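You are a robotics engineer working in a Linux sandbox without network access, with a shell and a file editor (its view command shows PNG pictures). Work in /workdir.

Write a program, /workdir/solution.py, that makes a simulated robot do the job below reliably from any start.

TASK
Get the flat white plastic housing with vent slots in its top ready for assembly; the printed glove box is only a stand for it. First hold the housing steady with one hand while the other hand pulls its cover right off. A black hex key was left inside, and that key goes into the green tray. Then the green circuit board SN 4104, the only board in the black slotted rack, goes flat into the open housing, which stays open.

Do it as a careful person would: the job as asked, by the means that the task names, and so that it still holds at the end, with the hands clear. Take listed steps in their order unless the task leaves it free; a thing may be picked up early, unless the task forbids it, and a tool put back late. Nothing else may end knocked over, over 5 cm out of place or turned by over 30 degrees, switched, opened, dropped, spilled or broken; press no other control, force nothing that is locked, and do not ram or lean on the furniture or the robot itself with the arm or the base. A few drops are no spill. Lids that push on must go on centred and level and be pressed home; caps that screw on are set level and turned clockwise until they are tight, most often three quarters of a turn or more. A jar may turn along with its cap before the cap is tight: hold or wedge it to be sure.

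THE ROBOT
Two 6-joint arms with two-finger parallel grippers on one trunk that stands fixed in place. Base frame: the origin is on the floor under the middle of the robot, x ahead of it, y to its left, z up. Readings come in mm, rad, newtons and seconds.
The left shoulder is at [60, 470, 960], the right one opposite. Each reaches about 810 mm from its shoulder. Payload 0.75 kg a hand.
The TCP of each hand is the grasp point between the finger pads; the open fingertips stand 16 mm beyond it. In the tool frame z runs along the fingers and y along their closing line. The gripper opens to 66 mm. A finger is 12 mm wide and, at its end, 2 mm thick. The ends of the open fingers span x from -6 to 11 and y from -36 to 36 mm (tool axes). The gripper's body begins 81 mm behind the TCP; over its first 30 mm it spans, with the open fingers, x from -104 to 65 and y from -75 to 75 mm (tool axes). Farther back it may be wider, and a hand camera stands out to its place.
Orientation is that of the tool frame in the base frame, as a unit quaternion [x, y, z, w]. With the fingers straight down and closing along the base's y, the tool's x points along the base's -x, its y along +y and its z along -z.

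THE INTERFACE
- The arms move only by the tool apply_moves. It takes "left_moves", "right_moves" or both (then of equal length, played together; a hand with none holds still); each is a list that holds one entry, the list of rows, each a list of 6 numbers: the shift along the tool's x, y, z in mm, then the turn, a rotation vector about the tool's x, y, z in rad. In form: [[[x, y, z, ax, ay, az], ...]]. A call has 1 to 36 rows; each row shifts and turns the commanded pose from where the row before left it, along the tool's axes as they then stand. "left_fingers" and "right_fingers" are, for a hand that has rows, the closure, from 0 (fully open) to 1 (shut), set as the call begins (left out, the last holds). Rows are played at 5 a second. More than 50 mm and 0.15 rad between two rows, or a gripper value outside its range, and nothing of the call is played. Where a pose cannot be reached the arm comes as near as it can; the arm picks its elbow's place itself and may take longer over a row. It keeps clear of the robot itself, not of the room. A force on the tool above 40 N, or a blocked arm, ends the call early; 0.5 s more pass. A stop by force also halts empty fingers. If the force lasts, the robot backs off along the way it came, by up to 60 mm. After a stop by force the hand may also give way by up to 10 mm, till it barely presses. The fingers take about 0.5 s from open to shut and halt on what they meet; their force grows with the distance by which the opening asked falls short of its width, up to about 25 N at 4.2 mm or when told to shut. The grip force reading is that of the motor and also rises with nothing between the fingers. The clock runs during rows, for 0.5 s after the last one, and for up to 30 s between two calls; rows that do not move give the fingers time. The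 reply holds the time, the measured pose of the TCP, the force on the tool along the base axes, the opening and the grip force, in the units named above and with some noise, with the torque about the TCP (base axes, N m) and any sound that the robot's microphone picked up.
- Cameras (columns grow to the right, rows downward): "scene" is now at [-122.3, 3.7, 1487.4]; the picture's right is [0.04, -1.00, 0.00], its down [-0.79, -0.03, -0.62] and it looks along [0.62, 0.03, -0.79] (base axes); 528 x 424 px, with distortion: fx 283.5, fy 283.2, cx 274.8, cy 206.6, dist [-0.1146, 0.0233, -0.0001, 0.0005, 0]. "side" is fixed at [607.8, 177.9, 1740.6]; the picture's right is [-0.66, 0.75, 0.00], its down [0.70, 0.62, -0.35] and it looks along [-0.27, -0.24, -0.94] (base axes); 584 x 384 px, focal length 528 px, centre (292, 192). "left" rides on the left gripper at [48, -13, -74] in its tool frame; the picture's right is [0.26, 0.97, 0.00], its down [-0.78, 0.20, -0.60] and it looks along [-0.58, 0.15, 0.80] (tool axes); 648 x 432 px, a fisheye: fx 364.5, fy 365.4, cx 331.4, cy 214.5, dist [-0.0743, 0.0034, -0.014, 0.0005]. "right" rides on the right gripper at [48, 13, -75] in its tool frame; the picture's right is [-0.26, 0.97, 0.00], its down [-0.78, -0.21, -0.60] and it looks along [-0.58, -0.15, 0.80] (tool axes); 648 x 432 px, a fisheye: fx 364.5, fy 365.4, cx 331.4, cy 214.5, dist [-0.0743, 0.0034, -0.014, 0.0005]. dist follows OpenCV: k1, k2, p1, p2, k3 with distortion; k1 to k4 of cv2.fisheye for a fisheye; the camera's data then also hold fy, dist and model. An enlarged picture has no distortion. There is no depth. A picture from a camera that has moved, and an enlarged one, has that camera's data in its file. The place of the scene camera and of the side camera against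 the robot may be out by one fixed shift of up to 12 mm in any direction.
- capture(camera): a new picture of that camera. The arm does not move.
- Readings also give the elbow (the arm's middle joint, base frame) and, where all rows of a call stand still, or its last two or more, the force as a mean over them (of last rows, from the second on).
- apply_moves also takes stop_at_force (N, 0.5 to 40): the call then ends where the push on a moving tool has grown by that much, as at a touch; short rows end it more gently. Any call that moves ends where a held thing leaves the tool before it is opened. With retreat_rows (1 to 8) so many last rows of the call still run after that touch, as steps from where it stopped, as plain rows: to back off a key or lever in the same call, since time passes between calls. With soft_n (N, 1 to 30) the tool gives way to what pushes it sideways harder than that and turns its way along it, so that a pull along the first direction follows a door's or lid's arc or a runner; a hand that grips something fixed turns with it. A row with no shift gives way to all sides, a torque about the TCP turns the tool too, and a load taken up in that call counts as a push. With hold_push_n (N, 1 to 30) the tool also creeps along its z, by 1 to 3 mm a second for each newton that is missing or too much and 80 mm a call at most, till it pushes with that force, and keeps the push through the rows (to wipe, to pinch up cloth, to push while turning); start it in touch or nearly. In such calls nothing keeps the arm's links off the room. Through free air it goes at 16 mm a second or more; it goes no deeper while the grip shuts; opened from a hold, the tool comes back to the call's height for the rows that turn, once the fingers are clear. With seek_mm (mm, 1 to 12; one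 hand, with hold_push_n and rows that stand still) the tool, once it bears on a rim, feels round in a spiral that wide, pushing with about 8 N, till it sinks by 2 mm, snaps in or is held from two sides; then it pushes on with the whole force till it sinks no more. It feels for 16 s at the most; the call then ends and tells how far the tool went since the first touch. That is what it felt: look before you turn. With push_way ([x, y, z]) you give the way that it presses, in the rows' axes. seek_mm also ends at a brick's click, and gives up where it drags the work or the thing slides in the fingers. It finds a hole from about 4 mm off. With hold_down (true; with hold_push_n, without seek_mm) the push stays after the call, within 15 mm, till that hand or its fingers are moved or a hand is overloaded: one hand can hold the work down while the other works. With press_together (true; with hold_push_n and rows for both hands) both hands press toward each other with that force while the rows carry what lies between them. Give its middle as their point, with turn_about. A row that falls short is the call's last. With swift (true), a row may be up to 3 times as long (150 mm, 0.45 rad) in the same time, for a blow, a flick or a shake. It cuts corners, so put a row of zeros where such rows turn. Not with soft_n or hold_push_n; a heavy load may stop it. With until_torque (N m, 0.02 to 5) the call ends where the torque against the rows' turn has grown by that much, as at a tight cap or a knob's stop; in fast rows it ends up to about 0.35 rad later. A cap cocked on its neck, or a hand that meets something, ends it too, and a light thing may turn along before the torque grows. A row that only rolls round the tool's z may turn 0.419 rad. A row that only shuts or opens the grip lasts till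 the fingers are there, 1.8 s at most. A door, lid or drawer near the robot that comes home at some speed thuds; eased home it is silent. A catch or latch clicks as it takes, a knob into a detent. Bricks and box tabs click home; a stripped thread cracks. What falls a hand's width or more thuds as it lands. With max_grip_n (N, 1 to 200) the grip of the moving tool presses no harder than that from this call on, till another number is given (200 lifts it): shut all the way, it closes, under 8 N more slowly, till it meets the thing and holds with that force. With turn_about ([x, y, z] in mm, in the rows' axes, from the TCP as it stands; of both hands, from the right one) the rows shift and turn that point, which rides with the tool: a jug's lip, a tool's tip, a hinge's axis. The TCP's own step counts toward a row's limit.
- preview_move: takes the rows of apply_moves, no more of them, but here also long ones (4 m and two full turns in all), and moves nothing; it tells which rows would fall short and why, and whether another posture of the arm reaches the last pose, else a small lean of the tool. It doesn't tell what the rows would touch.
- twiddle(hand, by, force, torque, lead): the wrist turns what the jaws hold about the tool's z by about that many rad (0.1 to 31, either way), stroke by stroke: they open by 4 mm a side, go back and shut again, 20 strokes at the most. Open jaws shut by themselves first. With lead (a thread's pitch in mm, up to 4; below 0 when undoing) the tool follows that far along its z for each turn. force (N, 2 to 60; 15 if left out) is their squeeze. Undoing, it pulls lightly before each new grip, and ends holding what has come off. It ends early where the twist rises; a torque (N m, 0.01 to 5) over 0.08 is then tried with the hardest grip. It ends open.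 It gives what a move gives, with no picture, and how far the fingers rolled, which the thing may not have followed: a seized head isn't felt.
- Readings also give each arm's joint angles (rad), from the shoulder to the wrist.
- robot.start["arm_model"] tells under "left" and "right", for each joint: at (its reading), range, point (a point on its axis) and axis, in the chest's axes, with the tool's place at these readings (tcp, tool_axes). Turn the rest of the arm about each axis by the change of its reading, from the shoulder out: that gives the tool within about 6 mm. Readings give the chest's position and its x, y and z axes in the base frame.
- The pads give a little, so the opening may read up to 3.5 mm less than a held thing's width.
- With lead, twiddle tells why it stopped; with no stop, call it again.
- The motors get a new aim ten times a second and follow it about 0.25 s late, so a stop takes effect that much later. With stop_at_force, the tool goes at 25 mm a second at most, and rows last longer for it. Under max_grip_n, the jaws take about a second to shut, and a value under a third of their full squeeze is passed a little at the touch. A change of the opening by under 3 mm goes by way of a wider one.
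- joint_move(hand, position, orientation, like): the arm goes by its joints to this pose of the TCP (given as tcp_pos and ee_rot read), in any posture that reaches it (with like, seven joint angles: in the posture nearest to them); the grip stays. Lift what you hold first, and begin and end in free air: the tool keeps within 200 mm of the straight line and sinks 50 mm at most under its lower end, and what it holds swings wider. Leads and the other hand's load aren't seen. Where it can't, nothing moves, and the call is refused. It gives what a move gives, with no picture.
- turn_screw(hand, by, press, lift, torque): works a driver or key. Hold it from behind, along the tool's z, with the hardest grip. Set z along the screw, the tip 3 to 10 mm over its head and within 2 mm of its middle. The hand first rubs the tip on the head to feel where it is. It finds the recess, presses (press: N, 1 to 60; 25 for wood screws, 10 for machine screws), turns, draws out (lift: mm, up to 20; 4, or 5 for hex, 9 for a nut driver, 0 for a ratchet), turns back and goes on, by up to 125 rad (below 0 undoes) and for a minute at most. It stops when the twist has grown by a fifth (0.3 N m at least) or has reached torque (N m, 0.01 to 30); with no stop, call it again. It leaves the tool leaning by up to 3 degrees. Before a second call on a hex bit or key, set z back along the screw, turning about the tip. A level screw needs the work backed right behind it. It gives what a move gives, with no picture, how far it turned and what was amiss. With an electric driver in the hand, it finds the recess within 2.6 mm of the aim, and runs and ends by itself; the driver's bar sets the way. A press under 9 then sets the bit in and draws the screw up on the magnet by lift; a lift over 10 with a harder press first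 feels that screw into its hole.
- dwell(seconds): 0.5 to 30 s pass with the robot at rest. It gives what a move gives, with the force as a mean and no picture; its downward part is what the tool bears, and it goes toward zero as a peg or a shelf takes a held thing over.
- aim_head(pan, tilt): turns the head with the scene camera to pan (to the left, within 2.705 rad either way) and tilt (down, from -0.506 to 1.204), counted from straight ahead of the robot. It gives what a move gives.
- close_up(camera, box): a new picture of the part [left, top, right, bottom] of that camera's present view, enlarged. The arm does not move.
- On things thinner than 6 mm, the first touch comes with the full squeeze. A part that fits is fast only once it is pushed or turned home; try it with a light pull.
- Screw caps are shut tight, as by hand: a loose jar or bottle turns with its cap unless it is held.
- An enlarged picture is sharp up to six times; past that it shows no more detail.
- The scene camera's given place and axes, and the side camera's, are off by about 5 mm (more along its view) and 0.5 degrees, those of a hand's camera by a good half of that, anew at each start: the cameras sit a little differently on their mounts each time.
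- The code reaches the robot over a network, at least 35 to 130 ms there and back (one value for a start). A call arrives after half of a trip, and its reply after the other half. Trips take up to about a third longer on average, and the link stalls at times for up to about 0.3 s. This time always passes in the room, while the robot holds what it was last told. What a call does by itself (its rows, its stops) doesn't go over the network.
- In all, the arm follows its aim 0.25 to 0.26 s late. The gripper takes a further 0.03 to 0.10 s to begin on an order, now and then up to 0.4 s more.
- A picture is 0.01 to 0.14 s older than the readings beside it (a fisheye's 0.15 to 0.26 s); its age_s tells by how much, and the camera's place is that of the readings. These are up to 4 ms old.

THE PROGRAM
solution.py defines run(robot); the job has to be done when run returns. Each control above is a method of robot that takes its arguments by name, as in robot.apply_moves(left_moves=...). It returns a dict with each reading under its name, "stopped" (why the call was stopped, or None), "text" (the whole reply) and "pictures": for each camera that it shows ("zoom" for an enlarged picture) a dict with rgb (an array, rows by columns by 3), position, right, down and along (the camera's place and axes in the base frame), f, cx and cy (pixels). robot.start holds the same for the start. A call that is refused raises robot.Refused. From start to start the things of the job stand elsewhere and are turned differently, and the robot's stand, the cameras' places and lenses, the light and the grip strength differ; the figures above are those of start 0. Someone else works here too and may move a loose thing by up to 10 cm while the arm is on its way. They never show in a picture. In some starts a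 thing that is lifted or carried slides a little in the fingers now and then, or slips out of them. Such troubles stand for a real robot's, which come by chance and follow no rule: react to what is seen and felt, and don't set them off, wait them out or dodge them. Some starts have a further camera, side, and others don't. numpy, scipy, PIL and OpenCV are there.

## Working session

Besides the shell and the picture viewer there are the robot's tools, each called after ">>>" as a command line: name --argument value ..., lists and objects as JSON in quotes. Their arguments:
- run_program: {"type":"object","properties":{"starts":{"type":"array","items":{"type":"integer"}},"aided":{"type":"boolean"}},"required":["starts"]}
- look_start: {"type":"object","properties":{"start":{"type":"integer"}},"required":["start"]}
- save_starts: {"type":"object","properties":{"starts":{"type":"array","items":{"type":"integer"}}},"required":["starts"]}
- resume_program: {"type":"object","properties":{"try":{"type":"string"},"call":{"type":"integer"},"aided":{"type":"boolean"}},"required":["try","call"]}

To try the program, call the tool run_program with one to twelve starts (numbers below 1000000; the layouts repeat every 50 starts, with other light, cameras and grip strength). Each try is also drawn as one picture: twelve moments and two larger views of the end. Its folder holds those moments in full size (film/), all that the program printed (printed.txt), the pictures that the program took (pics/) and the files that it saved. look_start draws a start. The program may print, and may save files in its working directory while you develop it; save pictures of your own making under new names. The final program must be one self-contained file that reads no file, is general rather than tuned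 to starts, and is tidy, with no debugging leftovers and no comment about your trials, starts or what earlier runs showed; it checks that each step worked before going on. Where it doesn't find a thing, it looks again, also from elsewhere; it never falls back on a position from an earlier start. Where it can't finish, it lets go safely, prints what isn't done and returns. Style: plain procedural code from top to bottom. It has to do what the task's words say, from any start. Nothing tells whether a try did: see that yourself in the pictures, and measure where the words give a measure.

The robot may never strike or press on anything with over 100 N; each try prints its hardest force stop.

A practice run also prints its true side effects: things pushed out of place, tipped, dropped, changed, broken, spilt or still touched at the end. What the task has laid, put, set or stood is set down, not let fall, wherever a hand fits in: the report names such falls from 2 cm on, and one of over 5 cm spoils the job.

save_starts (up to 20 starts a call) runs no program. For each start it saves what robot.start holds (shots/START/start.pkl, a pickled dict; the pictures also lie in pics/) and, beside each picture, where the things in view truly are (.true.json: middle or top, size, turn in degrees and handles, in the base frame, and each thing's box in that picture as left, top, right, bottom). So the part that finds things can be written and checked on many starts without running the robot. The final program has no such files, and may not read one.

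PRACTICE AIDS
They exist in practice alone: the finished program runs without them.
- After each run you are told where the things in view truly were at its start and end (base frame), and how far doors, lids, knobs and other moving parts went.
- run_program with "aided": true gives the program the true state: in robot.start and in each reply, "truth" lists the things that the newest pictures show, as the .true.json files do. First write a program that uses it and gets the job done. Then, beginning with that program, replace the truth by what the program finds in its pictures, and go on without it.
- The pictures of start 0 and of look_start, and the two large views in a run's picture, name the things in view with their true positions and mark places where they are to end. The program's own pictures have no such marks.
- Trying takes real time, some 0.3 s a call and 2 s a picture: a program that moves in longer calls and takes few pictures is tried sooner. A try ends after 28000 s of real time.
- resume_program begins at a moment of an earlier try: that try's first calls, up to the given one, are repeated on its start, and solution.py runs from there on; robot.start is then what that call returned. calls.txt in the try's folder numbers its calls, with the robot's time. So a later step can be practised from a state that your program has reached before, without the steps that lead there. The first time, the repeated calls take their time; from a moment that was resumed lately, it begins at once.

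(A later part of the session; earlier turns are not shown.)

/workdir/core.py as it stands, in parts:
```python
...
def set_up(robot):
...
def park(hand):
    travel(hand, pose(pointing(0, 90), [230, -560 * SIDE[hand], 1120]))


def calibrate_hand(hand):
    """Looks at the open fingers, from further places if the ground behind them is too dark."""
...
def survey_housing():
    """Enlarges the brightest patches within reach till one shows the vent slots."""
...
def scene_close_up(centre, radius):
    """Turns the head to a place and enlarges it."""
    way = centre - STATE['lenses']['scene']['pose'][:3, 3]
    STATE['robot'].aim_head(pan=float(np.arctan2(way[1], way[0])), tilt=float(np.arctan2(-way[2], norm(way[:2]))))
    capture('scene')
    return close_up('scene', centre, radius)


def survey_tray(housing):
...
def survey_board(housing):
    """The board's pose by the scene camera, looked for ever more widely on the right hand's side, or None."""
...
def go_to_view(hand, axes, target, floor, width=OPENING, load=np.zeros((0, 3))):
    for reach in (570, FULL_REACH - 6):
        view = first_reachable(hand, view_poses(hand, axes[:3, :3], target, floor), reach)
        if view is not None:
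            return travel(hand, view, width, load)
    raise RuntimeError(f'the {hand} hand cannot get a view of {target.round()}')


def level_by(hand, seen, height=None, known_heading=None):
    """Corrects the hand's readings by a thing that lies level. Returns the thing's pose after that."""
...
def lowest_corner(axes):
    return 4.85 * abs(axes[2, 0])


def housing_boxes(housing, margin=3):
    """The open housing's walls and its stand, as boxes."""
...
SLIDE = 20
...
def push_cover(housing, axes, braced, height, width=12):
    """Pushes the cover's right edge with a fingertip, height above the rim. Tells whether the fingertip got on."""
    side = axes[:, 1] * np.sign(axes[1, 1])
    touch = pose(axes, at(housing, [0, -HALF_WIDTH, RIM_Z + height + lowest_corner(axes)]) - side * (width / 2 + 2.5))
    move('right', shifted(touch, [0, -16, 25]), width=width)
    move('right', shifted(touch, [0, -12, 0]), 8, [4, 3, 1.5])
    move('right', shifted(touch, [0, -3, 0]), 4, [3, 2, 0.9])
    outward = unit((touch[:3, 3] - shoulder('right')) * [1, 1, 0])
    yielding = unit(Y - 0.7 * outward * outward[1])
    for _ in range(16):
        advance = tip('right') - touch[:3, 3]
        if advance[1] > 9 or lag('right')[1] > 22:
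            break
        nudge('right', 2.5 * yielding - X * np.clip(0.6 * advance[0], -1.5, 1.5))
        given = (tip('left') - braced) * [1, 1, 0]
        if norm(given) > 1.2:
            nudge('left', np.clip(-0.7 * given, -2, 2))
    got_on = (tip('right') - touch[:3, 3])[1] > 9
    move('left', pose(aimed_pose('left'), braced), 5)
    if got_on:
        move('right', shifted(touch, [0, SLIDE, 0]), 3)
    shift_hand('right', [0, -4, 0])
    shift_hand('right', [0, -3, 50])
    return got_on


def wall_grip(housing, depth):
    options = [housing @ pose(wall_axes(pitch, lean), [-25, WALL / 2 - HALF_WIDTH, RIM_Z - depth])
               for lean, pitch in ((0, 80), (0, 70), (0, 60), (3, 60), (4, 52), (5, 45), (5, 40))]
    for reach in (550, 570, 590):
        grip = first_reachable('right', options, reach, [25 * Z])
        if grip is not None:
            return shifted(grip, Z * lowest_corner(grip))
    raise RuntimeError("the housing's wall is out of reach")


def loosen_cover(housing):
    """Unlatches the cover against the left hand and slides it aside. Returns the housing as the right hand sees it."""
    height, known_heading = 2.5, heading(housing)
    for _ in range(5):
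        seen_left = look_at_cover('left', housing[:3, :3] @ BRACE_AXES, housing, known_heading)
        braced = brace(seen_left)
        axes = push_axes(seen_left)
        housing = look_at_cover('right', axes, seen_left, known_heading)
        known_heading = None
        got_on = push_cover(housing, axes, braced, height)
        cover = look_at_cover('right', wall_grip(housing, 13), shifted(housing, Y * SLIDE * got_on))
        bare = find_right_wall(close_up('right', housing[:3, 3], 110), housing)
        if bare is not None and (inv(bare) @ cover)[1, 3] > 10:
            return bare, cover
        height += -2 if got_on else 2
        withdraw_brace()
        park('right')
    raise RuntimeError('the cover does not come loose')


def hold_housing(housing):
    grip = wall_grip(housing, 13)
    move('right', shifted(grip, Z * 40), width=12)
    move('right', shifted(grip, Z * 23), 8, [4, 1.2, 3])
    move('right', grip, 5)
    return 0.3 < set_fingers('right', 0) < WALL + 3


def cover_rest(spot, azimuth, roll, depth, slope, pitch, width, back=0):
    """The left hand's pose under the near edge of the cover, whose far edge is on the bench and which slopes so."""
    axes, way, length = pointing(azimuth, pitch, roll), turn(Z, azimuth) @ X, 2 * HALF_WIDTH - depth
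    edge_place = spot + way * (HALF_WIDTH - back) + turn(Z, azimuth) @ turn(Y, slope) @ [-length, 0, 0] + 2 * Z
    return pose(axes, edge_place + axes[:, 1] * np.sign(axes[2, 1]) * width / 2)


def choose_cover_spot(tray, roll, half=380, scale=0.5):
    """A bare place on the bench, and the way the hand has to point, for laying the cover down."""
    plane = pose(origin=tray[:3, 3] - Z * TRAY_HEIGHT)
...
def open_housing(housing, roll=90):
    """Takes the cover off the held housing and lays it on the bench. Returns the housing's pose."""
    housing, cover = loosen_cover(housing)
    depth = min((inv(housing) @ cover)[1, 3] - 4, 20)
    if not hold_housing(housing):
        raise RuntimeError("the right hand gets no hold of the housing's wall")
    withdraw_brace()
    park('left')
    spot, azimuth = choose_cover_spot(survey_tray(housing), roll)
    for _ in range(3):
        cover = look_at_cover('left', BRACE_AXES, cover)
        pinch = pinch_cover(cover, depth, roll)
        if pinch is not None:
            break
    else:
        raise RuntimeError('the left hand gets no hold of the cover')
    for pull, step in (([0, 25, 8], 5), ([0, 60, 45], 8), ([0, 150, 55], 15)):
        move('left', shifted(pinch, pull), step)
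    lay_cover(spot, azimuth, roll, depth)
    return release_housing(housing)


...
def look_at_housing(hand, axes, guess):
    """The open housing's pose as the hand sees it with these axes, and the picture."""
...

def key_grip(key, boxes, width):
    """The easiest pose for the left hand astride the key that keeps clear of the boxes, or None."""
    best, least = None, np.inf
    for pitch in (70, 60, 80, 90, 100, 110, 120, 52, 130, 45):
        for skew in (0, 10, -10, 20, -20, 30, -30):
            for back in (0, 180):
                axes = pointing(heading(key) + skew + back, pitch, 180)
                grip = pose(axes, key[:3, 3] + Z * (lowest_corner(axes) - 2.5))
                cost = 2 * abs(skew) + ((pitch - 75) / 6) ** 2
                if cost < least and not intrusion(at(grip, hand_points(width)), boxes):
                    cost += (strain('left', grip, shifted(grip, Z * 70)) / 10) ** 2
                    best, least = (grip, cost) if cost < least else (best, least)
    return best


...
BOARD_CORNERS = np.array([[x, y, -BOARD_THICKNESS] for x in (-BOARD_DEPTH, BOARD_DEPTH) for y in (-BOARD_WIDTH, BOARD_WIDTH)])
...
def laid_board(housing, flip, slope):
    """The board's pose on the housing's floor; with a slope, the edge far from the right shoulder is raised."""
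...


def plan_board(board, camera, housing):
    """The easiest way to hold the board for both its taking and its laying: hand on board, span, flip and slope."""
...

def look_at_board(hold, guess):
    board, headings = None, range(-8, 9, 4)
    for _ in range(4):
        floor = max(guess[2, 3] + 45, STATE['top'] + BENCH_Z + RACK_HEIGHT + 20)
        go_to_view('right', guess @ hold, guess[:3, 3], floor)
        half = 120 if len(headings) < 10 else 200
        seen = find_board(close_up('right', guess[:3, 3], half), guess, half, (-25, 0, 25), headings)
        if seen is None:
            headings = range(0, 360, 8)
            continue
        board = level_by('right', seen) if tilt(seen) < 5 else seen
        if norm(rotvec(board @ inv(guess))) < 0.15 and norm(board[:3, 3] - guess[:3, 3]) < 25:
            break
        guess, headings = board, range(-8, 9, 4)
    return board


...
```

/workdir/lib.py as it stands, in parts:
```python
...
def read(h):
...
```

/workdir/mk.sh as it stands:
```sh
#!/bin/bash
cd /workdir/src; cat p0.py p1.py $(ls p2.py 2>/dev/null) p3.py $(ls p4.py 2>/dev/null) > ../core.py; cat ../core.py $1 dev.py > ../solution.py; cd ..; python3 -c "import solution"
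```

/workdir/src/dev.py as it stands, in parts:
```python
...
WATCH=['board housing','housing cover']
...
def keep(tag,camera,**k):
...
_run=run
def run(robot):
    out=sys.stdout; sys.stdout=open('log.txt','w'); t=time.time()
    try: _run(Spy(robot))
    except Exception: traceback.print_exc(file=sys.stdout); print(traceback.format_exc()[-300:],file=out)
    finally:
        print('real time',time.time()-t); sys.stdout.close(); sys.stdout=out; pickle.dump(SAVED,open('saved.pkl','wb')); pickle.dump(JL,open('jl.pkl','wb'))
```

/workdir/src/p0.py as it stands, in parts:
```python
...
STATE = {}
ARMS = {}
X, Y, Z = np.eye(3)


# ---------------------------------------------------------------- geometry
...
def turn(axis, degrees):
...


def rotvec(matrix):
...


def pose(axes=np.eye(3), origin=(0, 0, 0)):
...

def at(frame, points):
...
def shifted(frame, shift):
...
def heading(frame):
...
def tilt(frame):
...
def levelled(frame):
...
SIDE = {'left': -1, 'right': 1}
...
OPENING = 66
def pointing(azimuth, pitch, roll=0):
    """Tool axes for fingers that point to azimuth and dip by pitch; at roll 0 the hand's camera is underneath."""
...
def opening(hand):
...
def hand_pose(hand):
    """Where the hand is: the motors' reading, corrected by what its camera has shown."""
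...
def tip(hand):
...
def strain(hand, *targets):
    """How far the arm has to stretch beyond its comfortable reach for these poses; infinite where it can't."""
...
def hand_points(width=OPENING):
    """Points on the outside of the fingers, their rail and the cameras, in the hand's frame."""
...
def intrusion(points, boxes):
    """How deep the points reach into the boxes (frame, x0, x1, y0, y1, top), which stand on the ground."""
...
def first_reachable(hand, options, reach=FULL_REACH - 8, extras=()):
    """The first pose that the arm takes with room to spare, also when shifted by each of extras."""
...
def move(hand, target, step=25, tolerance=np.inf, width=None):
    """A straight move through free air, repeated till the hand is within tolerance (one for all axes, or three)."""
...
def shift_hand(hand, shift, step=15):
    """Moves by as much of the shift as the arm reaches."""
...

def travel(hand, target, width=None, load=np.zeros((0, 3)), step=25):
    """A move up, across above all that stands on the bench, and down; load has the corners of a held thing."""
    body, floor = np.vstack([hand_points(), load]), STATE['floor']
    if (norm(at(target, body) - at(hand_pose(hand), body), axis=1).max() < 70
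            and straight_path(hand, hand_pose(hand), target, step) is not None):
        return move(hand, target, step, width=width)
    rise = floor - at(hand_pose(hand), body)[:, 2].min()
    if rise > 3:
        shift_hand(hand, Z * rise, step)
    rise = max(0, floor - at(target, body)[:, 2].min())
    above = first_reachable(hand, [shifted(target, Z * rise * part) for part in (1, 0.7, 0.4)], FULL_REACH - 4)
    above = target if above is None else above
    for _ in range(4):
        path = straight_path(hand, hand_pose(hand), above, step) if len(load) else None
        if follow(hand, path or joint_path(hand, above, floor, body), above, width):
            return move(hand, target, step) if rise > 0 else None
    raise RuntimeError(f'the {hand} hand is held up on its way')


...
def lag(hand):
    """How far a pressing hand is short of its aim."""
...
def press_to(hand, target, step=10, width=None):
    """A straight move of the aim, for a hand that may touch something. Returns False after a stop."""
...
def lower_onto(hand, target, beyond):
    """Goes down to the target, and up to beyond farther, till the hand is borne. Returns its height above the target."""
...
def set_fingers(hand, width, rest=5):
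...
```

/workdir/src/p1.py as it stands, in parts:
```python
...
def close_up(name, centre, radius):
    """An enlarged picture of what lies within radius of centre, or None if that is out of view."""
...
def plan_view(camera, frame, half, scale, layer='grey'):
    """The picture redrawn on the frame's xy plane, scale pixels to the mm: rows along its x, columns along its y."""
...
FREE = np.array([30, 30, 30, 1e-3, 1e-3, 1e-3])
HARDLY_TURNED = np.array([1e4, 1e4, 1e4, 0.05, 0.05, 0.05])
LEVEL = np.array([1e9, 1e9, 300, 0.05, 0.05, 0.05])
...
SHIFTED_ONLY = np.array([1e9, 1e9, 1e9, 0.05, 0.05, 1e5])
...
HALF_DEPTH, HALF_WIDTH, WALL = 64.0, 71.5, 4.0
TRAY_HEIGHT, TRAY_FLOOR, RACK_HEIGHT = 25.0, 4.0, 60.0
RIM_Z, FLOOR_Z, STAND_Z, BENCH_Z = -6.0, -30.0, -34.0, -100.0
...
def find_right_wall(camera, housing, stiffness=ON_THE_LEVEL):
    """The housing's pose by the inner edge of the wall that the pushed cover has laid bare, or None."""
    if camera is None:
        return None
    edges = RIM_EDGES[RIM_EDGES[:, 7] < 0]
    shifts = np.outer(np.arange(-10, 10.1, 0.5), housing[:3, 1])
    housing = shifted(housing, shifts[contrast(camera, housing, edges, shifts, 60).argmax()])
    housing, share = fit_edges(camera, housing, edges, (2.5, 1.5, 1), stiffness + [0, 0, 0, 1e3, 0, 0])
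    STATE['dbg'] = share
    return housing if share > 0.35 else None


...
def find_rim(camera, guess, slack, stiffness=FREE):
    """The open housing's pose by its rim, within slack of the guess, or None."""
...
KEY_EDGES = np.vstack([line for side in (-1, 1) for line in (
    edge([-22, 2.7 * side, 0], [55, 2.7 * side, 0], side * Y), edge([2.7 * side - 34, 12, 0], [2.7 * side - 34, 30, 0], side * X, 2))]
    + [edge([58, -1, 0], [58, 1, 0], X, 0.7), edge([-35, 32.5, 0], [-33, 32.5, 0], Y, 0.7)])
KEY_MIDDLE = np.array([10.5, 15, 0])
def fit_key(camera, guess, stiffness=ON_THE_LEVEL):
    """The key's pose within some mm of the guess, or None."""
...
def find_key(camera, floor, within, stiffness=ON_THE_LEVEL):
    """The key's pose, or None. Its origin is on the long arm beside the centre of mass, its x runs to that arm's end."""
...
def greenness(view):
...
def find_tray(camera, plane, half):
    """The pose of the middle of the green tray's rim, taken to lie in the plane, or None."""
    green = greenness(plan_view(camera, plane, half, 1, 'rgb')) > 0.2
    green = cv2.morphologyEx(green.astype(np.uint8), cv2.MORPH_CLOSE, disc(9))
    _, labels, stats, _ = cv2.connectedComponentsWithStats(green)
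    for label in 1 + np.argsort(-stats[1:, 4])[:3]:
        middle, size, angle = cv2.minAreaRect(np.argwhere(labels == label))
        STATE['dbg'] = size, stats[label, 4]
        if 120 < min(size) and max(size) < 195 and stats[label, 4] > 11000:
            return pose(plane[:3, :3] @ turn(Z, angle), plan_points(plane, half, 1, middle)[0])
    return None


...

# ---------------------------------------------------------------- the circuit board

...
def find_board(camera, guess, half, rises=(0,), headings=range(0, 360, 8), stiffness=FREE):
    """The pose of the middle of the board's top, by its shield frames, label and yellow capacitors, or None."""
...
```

```bash
cd /workdir; python3 - <<'E'
p=open('src/p4.py').read()
a=p.index("def hold_housing"); b=p.index("def cover_rest")
p=p[:a]+'''def hold_housing(housing):
    """Pinches the bare right wall, after a look from close by. Returns the housing's pose."""
    for _ in range(4):
        travel('right', shifted(wall_grip(housing), Z * 36), 12)
        seen = find_right_wall(close_up('right', at(housing, [-10, -HALF_WIDTH, RIM_Z]), 60), housing, SHIFTED_ONLY)
        housing = housing if seen is None else seen
        grip = wall_grip(housing)
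        move('right', shifted(grip, Z * 22), 8, [4, 1.2, 3])
        move('right', grip, 5)
        if tip('right')[2] < grip[2, 3] + 8 and 0.3 < set_fingers('right', 0) < WALL + 3:
            return housing
        set_fingers('right', 12)
        shift_hand('right', Z * 25)
    raise RuntimeError("the right hand gets no hold of the housing's wall")


'''+p[b:]
p=p.replace("def wall_grip(housing, depth):","def wall_grip(housing, depth=13):").replace("wall_grip(housing, 13)","wall_grip(housing)")
p=p.replace('''    if not hold_housing(housing):
        raise RuntimeError("the right hand gets no hold of the housing's wall")
''','''    housing = hold_housing(housing)
''')
p=p.replace("move('right', shifted(touch, [0, SLIDE, 0]), 3)","move('right', shifted(touch, [0, SLIDE, 0]), 3, [6, 2.5, 6])")
a=p.index("def key_grip"); b=p.index("# ---------------------------------------------------------------- the circuit board")
p=p[:a]+'''KEY_GRIPS = [((x, 0, 0), 0, abs(x) / 3) for x in (0, 12, -14, 26, 40)] + [((-34, 24, 0), 1, 20)]


def key_grip(key, boxes):
    """The easiest pose for the left hand astride an arm of the key and clear of the boxes, and the opening for it."""
    options = sorted((doubt + 1.5 * abs(skew) + ((pitch - 75) / 6) ** 2 + abs(lean) + 2 * (20 - width),
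                      place, axis, back + skew, pitch, lean, width) for place, axis, doubt in KEY_GRIPS
                     for back in (0, 180) for skew in (0, 10, -10, 20, -20) for lean in (0, 10, -10)
                     for pitch in (45, 52, 60, 70, 80, 90, 100, 110, 120, 130) for width in (20, 14))
    best, least = None, np.inf
    for cost, place, axis, azimuth, pitch, lean, width in options:
        if cost > least:
            break
        arm = key[:3, axis]
        axes = turn(arm, lean) @ pointing(np.degrees(np.arctan2(arm[1], arm[0])) + azimuth, pitch, 180)
        grip = pose(axes, at(key, place) + Z * (lowest_corner(axes) + abs(axes[2, 1]) * width / 2 - 2.5))
        cost += 15 * intrusion(at(grip, hand_points(width)), boxes)
        cost += (strain('left', grip, shifted(grip, Z * 70)) / 10) ** 2 if cost < least else 0
        best, least = ((grip, width), cost) if cost < least else (best, least)
    if least > 220:
        raise RuntimeError('the key lies where the hand cannot grip it')
    return best


def looking_down(place):
    """Axes in which the left hand easily looks at a place."""
    options = [pose(pointing(-90, pitch, 180), place + [0, 50, 60]) for pitch in (70, 60, 50, 40)]
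    easy = first_reachable('left', options, 570)
    return options[-1] if easy is None else easy


def look_for_key(axes, housing, tray):
    """The poses of the housing and the key, which is sought in the housing, beside it and in the tray."""
    housing, camera = look_at_housing('left', axes, housing)
    key = find_key(camera, shifted(housing, Z * FLOOR_Z), HALF_WIDTH - 10)
    for part in (0.5, 1):
        place = (1 - part) * housing[:3, 3] + part * tray[:3, 3]
        if key is None:
            go_to_view('left', axes, place, STATE['top'] + 20)
            camera = close_up('left', place, 160)
        for level in (BENCH_Z, STAND_Z):
            if key is None:
                key = find_key(camera, pose(origin=[*place[:2], STATE['top'] + level]), 120, LEVEL)
    return housing, key


def pick_key(key, grip, width):
    """Lifts the key, after a look from close by. Returns its middle's pose in the hand, or None without it."""
    travel('left', shifted(grip, Z * 45), OPENING)
    seen = fit_key(close_up('left', key[:3, 3], 70), key)
    if seen is not None:
        key, grip = seen, seen @ inv(key) @ grip
    move('left', shifted(grip, Z * 34), width=width)
    move('left', shifted(grip, Z * 14), 8, 2)
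    if lower_onto('left', grip, 10) < 10:
        set_fingers('left', 0)
    shift_hand('left', Z * 12, 5)
    shift_hand('left', Z * 45, 10)
    return inv(grip) @ pose(origin=at(key, KEY_MIDDLE)) if holds_key() else None


def holds_key():
    return 1.5 < opening('left') < 9


def look_at_tray(axes, tray, housing, load):
    """The tray's pose as the left hand sees it, and the picture."""
    for _ in range(3):
        go_to_view('left', axes, tray[:3, 3], STATE['top'] - 5, None, load)
        camera = close_up('left', tray[:3, 3], 200)
        guess, tray = tray, find_tray(camera, pose(origin=tray[:3, 3]), 200)
        if tray is None:
            park('left')
            tray = survey_tray(housing)
        elif norm(tray[:3, 3] - guess[:3, 3]) < 35:
            break
    return tray, camera


def place_key(held, tray, housing):
    """Sets the held key down in the middle of the tray. Returns the tray's pose and the key's, if it shows there."""
    in_tray = shifted(tray, Z * (TRAY_FLOOR - TRAY_HEIGHT + 2.5))
    options = [pose(turn(Z, angle), in_tray[:3, 3]) @ inv(held) for angle in range(0, 360, 10)]
    lay = min(options, key=lambda lay: (strain('left', lay, shifted(lay, Z * 130)) / 10) ** 2
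              + 15 * norm(rotvec(lay @ inv(hand_pose('left')))))
    seen, _ = look_at_tray(lay, tray, housing, at(held, [[x, y, -2.5] for x in (-50, 50) for y in (-50, 50)]))
    lay = shifted(lay, seen[:3, 3] - tray[:3, 3])
    if holds_key():
        move('left', shifted(lay, Z * 45), 15)
        move('left', shifted(lay, Z * 16), 8, 4)
        lower_onto('left', lay, 14)
        set_fingers('left', 18)
        shift_hand('left', Z * 60, 10)
    set_fingers('left', OPENING, 2)
    tray, camera = look_at_tray(lay, seen, housing, NOTHING)
    return tray, find_key(camera, shifted(tray, Z * (TRAY_FLOOR - TRAY_HEIGHT)), 60)


def lies_in(key, tray):
    return key is not None and np.abs(at(inv(tray) @ key, KEY_EDGES[:, :3])[:, :2]).max() < TRAY_HALF


def move_key(housing):
    """Takes the key to the tray, and fetches it again if it gets lost on the way. Returns the housing's pose."""
    park('left')
    tray, axes = survey_tray(housing), looking_down(housing[:3, 3])
    for _ in range(10):
        housing, key = look_for_key(axes, housing, tray)
        if key is None:
            axes = turn(Z, 20) @ looking_down(housing[:3, 3])[:3, :3] if norm(rotvec(axes @ inv(looking_down(housing[:3, 3]))[:len(axes), :len(axes)])) < 0.1 else looking_down(housing[:3, 3])
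            continue
        if not lies_in(key, tray):
            grip, width = key_grip(key, housing_boxes(housing) + [(tray, -TRAY_HALF - 6, TRAY_HALF + 6, -TRAY_HALF - 6, TRAY_HALF + 6, 3)])
            looked, axes = axes, grip
            held = pick_key(key, grip, width) if norm(rotvec(grip[:3, :3] @ looked[:3, :3].T)) < 0.5 else None
            if held is None:
                continue
            tray, key = place_key(held, tray, housing)
        if lies_in(key, tray):
            park('left')
            return housing
    raise RuntimeError('the key does not get into the tray')


'''+p[b:]
p=p.replace('''            axes = turn(Z, 20) @ looking_down(housing[:3, 3])[:3, :3] if norm(rotvec(axes @ inv(looking_down(housing[:3, 3]))[:len(axes), :len(axes)])) < 0.1 else looking_down(housing[:3, 3])
''','''            axes = looking_down(housing[:3, 3], 25 * (attempt % 3 - 1))
''').replace("    for _ in range(10):\n        housing, key = look_for_key","    for attempt in range(10):\n        housing, key = look_for_key")
p=p.replace('''def looking_down(place):''','''def looking_down(place, aside=0):''').replace("pose(pointing(-90, pitch, 180), place + [0, 50, 60])","pose(pointing(aside - 90, pitch, 180), place + [0, 50, 60])")
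a=p.index("def look_at_board")
p=p[:a]+'''def look_at_well(housing, hold, flip, slope):
    """The housing's pose as the right hand sees it from just above the place where it will lay the board."""
    housing, _ = look_at_housing('right', laid_board(housing, flip, slope) @ hold, housing)
    travel('right', shifted(laid_board(housing, flip, slope) @ hold, Z * 45), OPENING)
    seen = find_rim(close_up('right', housing[:3, 3], 130), housing, 10, LEVEL)
    return seen if seen is not None and norm(seen[:3, 3] - housing[:3, 3]) < 12 else housing


def look_at_board(hold, guess):
    """The board's pose as the right hand sees it when turned for the hold, or None."""
    board, headings = None, range(-8, 9, 4)
    for _ in range(4):
        floor = max(guess[2, 3] + 45, STATE['top'] + BENCH_Z + RACK_HEIGHT + 20)
        go_to_view('right', guess @ hold, guess[:3, 3], floor)
        half = 120 if len(headings) < 10 else 200
        seen = find_board(close_up('right', guess[:3, 3], half), guess, half, (-25, 0, 25), headings)
        if seen is None:
            headings = range(0, 360, 8)
            continue
        board = level_by('right', seen) if tilt(seen) < 5 else seen
        if norm(rotvec(board @ inv(guess))) < 0.15 and norm(board[:3, 3] - guess[:3, 3]) < 25:
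            break
        guess, headings = board, range(-8, 9, 4)
    return board


def board_close_by(expected, stiffness=FREE):
    """The pose of a board that is in the right hand or just under it, or None."""
    return find_board(close_up('right', expected[:3, 3], 85), expected, 105, (0,), range(-8, 9, 4), stiffness)


def pick_board(board, hold, span):
    """Lifts the board, after a look from close by. Tells whether the hand holds it."""
    travel('right', shifted(board @ hold, Z * 40), OPENING)
    seen = board_close_by(board, HARDLY_TURNED * 10)
    grip = (board if seen is None else seen) @ hold
    move('right', shifted(grip, Z * 30), width=span + 14)
    move('right', shifted(grip, Z * 18), 8, 1.5)
    if lower_onto('right', grip, 0) < 5:
        set_fingers('right', 0)
    shift_hand('right', Z * 12, 4)
    shift_hand('right', Z * max(30, STATE['top'] + 25 - tip('right')[2]), 10)
    return abs(opening('right') - span) < 5


def housing_from_above(guess):
    """The open housing's pose by the scene camera, whose view the hands must leave free, or None."""
    return find_rim(scene_close_up(guess[:3, 3], 170), guess, 100, LEVEL)


def place_board(hold, span, laid):
    """Lowers the held board to the pose laid. Tells whether it got down there."""
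    held = inv(hold)
    travel('right', shifted(laid @ hold, Z * 50), load=at(held, BOARD_CORNERS), step=15)
    seen = board_close_by(hand_pose('right') @ held)
    target = laid @ (hold if seen is None else inv(seen) @ hand_pose('right'))
    move('right', shifted(target, Z * 34), 8, 1.2)
    press_to('right', shifted(target, Z * 16), 4)
    return lag('right')[2] > -4.5 and lower_onto('right', target, 8) < 12


def board_lies_flat(housing, axes):
    housing, camera = look_at_housing('right', axes, housing)
    board = find_board(camera, shifted(housing, Z * FLOOR_Z), 110, (0, 20), (-5, 0, 5, 175, 180, 185))
    if board is None:
        return False
    corners = at(inv(housing) @ board, BOARD_CORNERS)
    print('corners', corners.ravel())
    return corners[:, 2].max() < FLOOR_Z + 8 and np.all(np.abs(corners.mean(0)[:2]) < 8)


def move_board(housing):
    """Lays the board into the housing, and fetches it again if it gets lost or doesn't lie flat."""
    for _ in range(5):
        park('right')
        board, camera = survey_board(housing)
        board = levelled(board) if tilt(board) < 5 else board
        hold, span, flip, slope = plan_board(board, camera, housing)
        print('plan', hold[:3, 2], span, flip, slope)
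        housing = look_at_well(housing, hold, flip, slope)
        corrections = {name: ARMS['right'][name] for name in ('twist', 'offset')}
        board = look_at_board(hold, board)
        before = housing_from_above(housing)
        if board is None or strain('right', board @ hold) == np.inf or not pick_board(board, hold, span):
            continue
        ARMS['right'].update(corrections)
        now = housing_from_above(housing)
        if before is not None and now is not None and norm((now - before)[:2, 3]) > 4:
            housing = shifted(housing, (now - before)[:3, 3] * [1, 1, 0]) @ pose(turn(Z, heading(now) - heading(before)))
        place_board(hold, span, laid_board(housing, flip, slope))
        set_fingers('right', span + 8)
        shift_hand('right', Z * 50, 8)
        if board_lies_flat(housing, laid_board(housing, flip, 0) @ hold):
            park('right')
            return
    raise RuntimeError('the board does not get flat into the housing')
'''
open('src/p4.py','w').write(p)
p=open('src/p0.py').read()
p=p.replace("load=np.zeros((0, 3))","load=NOTHING").replace("X, Y, Z = np.eye(3)\n","X, Y, Z = np.eye(3)\nNOTHING = np.zeros((0, 3))\n")
open('src/p0.py','w').write(p)
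p=open('src/p3.py').read()
p=p.replace("load=np.zeros((0, 3))","load=NOTHING")
open('src/p3.py','w').write(p)
p=open('src/p1.py').read()
p=p.replace("TRAY_HEIGHT, TRAY_FLOOR, RACK_HEIGHT = 25.0, 4.0, 60.0","TRAY_HALF, TRAY_HEIGHT, TRAY_FLOOR, RACK_HEIGHT = 72.0, 25.0, 4.0, 60.0")
p=p.replace('''    green = greenness(plan_view(camera, plane, half, 1, 'rgb')) > 0.2
''','''    if camera is None:
        return None
    green = greenness(plan_view(camera, plane, half, 1, 'rgb')) > 0.2
''')
open('src/p1.py','w').write(p)
open('src/exp.py','w').write('''

def run(robot):
    set_up(robot)
    for hand in SIDE: calibrate_hand(hand)
    housing=open_housing(survey_housing())
    WATCH[1]='hex key'
    housing=move_key(housing)
    WATCH[1]='circuit board'
    move_board(housing)
    keep('end',scene_close_up(housing[:3,3]+Y*130,250))
''')
E
sed -i 's/print(traceback.format_exc()\[-300:\],file=out)/print(traceback.format_exc()[-150:],file=out)/' src/dev.py
./mk.sh exp.py; python3 - <<'E'
from core import *
import time
STATE.update(top=900.)
for h in SIDE: ARMS[h]=dict(twist=np.eye(3),offset=np.zeros(3),mount=pose(origin=[44.5,13*SIDE[h],-90]))
rng=np.random.default_rng(1)
for hx,hy in ((440,8),(424,-62),(474,81)):
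  H=pose(origin=[hx,hy,900]); out=[]; t=time.time()
  while len(out)<14:
    K=H@pose(turn(Z,90+rng.uniform(-25,25))@np.diag([1,-1,-1]),[rng.uniform(-58,40),rng.uniform(-35,15),-27.5])
    P=at(inv(H)@K,KEY_EDGES[:,:3])
    if abs(P[:,0]).max()>60 or abs(P[:,1]).max()>67.5: continue
    try:
        g,w=key_grip(K,housing_boxes(H)); l=(inv(K)@g)[:2,3].round()
        out.append(f"{l[0]:.0f},{l[1]:.0f} p{np.degrees(np.arcsin(-g[2,2])):.0f} w{w} i{intrusion(at(g,hand_points(w)),housing_boxes(H)):.0f} s{strain('left',g):.0f}")
    except RuntimeError: out.append('NONE')
  print(out,(time.time()-t)/14)
E
```

```text
['-14,0 p60 w20 i0 s0', '-0,0 p60 w20 i0 s0', '0,0 p59 w20 i0 s32', '0,0 p51 w20 i0 s6', '40,0 p57 w20 i1 s1', '0,0 p60 w20 i0 s4', '-0,0 p60 w20 i0 s0', '-34,24 p57 w20 i0 s2', '0,0 p60 w20 i0 s0', '0,0 p59 w20 i0 s17', '-0,0 p59 w20 i0 s11', '0,0 p70 w14 i0 s2', '-0,0 p60 w20 i0 s0', '0,0 p59 w20 i0 s22'] 0.3805605684007917
['-14,0 p59 w14 i1 s28', '26,0 p59 w20 i0 s42', '-0,0 p51 w20 i0 s25', '0,0 p52 w20 i0 s0', '12,0 p57 w20 i0 s28', '26,0 p49 w20 i0 s19', '26,0 p51 w20 i0 s16', '0,0 p52 w20 i4 s0', '0,0 p49 w20 i0 s12', '12,0 p49 w20 i0 s24', '26,0 p52 w20 i0 s0', '0,0 p52 w20 i0 s0', '26,0 p51 w20 i0 s14', '-14,0 p49 w20 i1 s21'] 1.2716625247682845
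['0,0 p70 w20 i0 s8', '-34,24 p66 w20 i0 s1', '-0,0 p60 w20 i0 s7', '-0,0 p60 w20 i0 s1', '-0,-0 p60 w20 i0 s0', '0,-0 p60 w20 i0 s3', '-0,0 p70 w20 i0 s3', '-0,0 p60 w20 i0 s0', '-0,0 p59 w20 i0 s1', '0,0 p60 w20 i0 s14', '0,0 p60 w20 i0 s0', '0,0 p70 w20 i0 s0', '0,0 p68 w20 i0 s0', '0,0 p60 w20 i0 s0'] 0.13991492135184153
```

```bash
cd /workdir; sed -i 's/+ abs(lean) + 2 \* (20 - width)/+ 2 * abs(lean) + 2 * (20 - width)/' src/p4.py; ./mk.sh exp.py
```

```text
(no output)
```

>>> run_program --starts '[3,12,42]' --aided true

```text
start 3: the program ran to its end; ended at 549 s after 320 calls; force stops 0; side effects: none; picture: runs/026_start3/film.png
truly, at the start (base frame, mm): board housing middle [440.0, 8.0, 880.0], turned -90.0 degrees; green pass tray top [439.0, 261.0, 804.0], turned -46.0 degrees; circuit board middle [458.0, -262.0, 868.0], turned -90.0 degrees; near housing well top [440.0, 8.0, 870.0], turned -90.0 degrees; housing cover middle [440.0, 8.0, 897.0], turned -90.0 degrees; box of nitrile gloves middle [440.0, 8.0, 833.0], turned -90.0 degrees; board rack middle [440.0, -262.0, 830.0], turned -90.0 degrees; pass tray middle [439.0, 261.0, 812.0], turned -46.0 degrees; parts tray middle [632.0, 38.0, 811.0], turned -90.0 degrees; firmware button middle [635.0, -295.0, 833.0], slid to -0.0 (shut 0.0, open 4.0); radio module middle [632.0, 133.0, 819.0], turned -2.0 degrees
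truly, at the end (base frame, mm): board housing middle [435.0, 3.0, 880.0], turned -90.0 degrees; hex key middle [462.0, 245.0, 806.0], turned -103.0 degrees; green pass tray top [438.0, 260.0, 804.0], turned -46.0 degrees; circuit board middle [434.0, 7.0, 878.0], turned -90.0 degrees; near housing well top [435.0, 3.0, 870.0], turned -90.0 degrees; housing cover middle [450.0, 481.0, 803.0], turned -90.0 degrees
truly, parts that move: firmware button slides from 0 (shut) to 4 (open) mm: -0 at the start, -0 to -0 on the way, -0 at the end; belt direction switch turns from -25 (shut) to 25 (open) degrees: -25 at the start, -25 to -25 on the way, -25 at the end; shuttle switch turns from -25 (shut) to 25 (open) degrees: -25 at the start, -25 to -25 on the way, -25 at the end; belt stop button slides from 0 (shut) to 4 (open) mm: -0 at the start, -0 to -0 on the way, -0 at the end; reset button slides from 0 (shut) to 4 (open) mm: -0 at the start, -0 to -0 on the way, -0 at the end; belt start button slides from 0 (shut) to 4 (open) mm: -0 at the start, -0 to -0 on the way, -0 at the end; main switch turns from 0 (shut) to 90 (open) degrees: 90 at the start, 90 to 90 on the way, 90 at the end; kitchen scale tare button slides from 0 (shut) to 2 (open) mm: -0 at the start, -0 to -0 on the way, -0 at the end

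start 12: the program ran to its end; ended at 115 s after 85 calls; force stops 0; side effects: housing/cap is still touched; picture: runs/026_start12/film.png
truly, at the start (base frame, mm): board housing middle [521.0, 100.0, 880.0], turned -90.0 degrees; green pass tray top [518.0, 351.0, 804.0], turned 72.0 degrees; circuit board middle [539.0, -170.0, 868.0], turned -90.0 degrees; near housing well top [521.0, 100.0, 870.0], turned -90.0 degrees; housing cover middle [521.0, 100.0, 897.0], turned -90.0 degrees; board rack middle [521.0, -170.0, 830.0], turned -90.0 degrees; box of nitrile gloves middle [521.0, 100.0, 833.0], turned -90.0 degrees; pass tray middle [518.0, 351.0, 812.0], turned 72.0 degrees
truly, at the end (base frame, mm): board housing middle [527.0, 101.0, 880.0], turned -90.0 degrees; hex key middle [527.0, 101.0, 872.0], turned -89.0 degrees; green pass tray top [518.0, 351.0, 804.0], turned 72.0 degrees; circuit board middle [539.0, -170.0, 868.0], turned -90.0 degrees; near housing well top [527.0, 101.0, 870.0], turned -90.0 degrees; housing cover middle [529.0, 120.0, 897.0], turned -90.0 degrees; box of nitrile gloves middle [521.0, 100.0, 833.0], turned -90.0 degrees; pass tray middle [518.0, 351.0, 812.0], turned 72.0 degrees; radio module middle [712.0, 224.0, 819.0], turned -1.0 degrees; parts tray middle [713.0, 130.0, 811.0], turned -90.0 degrees; board rack middle [521.0, -170.0, 830.0], turned -90.0 degrees; belt direction switch middle [678.0, 400.0, 886.0], turned to -25.0 degrees (shut -25.0, open 25.0); shuttle switch middle [753.0, 400.0, 886.0], turned to -25.0 degrees (shut -25.0, open 25.0); belt stop button middle [690.0, 460.0, 868.0], slid to -0.0 (shut 0.0, open 4.0); reset button middle [762.0, 460.0, 868.0],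 slid to -0.0 (shut 0.0, open 4.0); belt start button middle [690.0, 515.0, 868.0], slid to -0.0 (shut 0.0, open 4.0)
truly, parts that move: belt direction switch turns from -25 (shut) to 25 (open) degrees: -25 at the start, -25 to -25 on the way, -25 at the end; shuttle switch turns from -25 (shut) to 25 (open) degrees: -25 at the start, -25 to -25 on the way, -25 at the end; belt stop button slides from 0 (shut) to 4 (open) mm: -0 at the start, -0 to -0 on the way, -0 at the end; reset button slides from 0 (shut) to 4 (open) mm: -0 at the start, -0 to -0 on the way, -0 at the end; belt start button slides from 0 (shut) to 4 (open) mm: -0 at the start, -0 to -0 on the way, -0 at the end; belt speed dial turns from 0 (shut) to 180 (open) degrees: 90 at the start, 90 to 90 on the way, 90 at the end; firmware button slides from 0 (shut) to 4 (open) mm: -0 at the start, -0 to -0 on the way, -0 at the end
d_housing
    raise RuntimeError("the right hand gets no hold of the housing's wall")
RuntimeError: the right hand gets no hold of the housing's wall

start 42: the program ran to its end; ended at 164 s after 122 calls; force stops 0; side effects: housing/cap is still touched; picture: runs/026_start42/film.png
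truly, at the start (base frame, mm): board housing middle [440.0, -94.0, 880.0], turned -90.0 degrees; green pass tray top [380.0, 172.0, 804.0], turned 144.0 degrees; circuit board middle [459.0, -364.0, 868.0], turned -90.0 degrees; near housing well top [440.0, -94.0, 870.0], turned -90.0 degrees; pass tray middle [380.0, 172.0, 812.0], turned 144.0 degrees; housing cover middle [440.0, -94.0, 897.0], turned -90.0 degrees; board rack middle [440.0, -364.0, 830.0], turned -90.0 degrees; box of nitrile gloves middle [440.0, -94.0, 833.0], turned -90.0 degrees; firmware button middle [635.0, -395.0, 833.0], slid to -0.0 (shut 0.0, open 4.0); radio module middle [632.0, 31.0, 819.0], turned -2.0 degrees; belt direction switch middle [628.0, 300.0, 886.0], turned to -25.0 degrees (shut -25.0, open 25.0); parts tray middle [632.0, -64.0, 811.0], turned -90.0 degrees; belt stop button middle [640.0, 360.0, 868.0], slid to -0.0 (shut 0.0, open 4.0); shuttle switch middle [703.0, 300.0, 886.0], turned to -25.0 degrees (shut -25.0, open 25.0)
truly, at the end (base frame, mm): board housing middle [437.0, -99.0, 880.0], turned -89.0 degrees; hex key middle [437.0, -99.0, 872.0], turned -89.0 degrees; green pass tray top [380.0, 172.0, 804.0], turned 144.0 degrees; circuit board middle [459.0, -364.0, 868.0], turned -90.0 degrees; near housing well top [437.0, -99.0, 870.0], turned -89.0 degrees; housing cover middle [448.0, -58.0, 903.0], turned -89.0 degrees; box of nitrile gloves middle [440.0, -94.0, 833.0], turned -90.0 degrees; pass tray middle [380.0, 172.0, 812.0], turned 144.0 degrees; radio module middle [632.0, 31.0, 819.0], turned -2.0 degrees; parts tray middle [632.0, -64.0, 811.0], turned -90.0 degrees; board rack middle [440.0, -364.0, 830.0], turned -90.0 degrees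; firmware button middle [635.0, -395.0, 833.0], slid to -0.0 (shut 0.0, open 4.0); belt stop button middle [640.0, 360.0, 868.0], slid to -0.0 (shut 0.0, open 4.0); reset button middle [712.0, 360.0, 868.0], slid to -0.0 (shut 0.0, open 4.0)
truly, parts that move: firmware button slides from 0 (shut) to 4 (open) mm: -0 at the start, -0 to -0 on the way, -0 at the end; belt direction switch turns from -25 (shut) to 25 (open) degrees: -25 at the start, -25 to -25 on the way, -25 at the end; belt stop button slides from 0 (shut) to 4 (open) mm: -0 at the start, -0 to -0 on the way, -0 at the end; shuttle switch turns from -25 (shut) to 25 (open) degrees: -25 at the start, -25 to -25 on the way, -25 at the end; reset button slides from 0 (shut) to 4 (open) mm: -0 at the start, -0 to -0 on the way, -0 at the end; belt start button slides from 0 (shut) to 4 (open) mm: -0 at the start, -0 to -0 on the way, -0 at the end
d_housing
    raise RuntimeError("the right hand gets no hold of the housing's wall")
RuntimeError: the right hand gets no hold of the housing's wall
```

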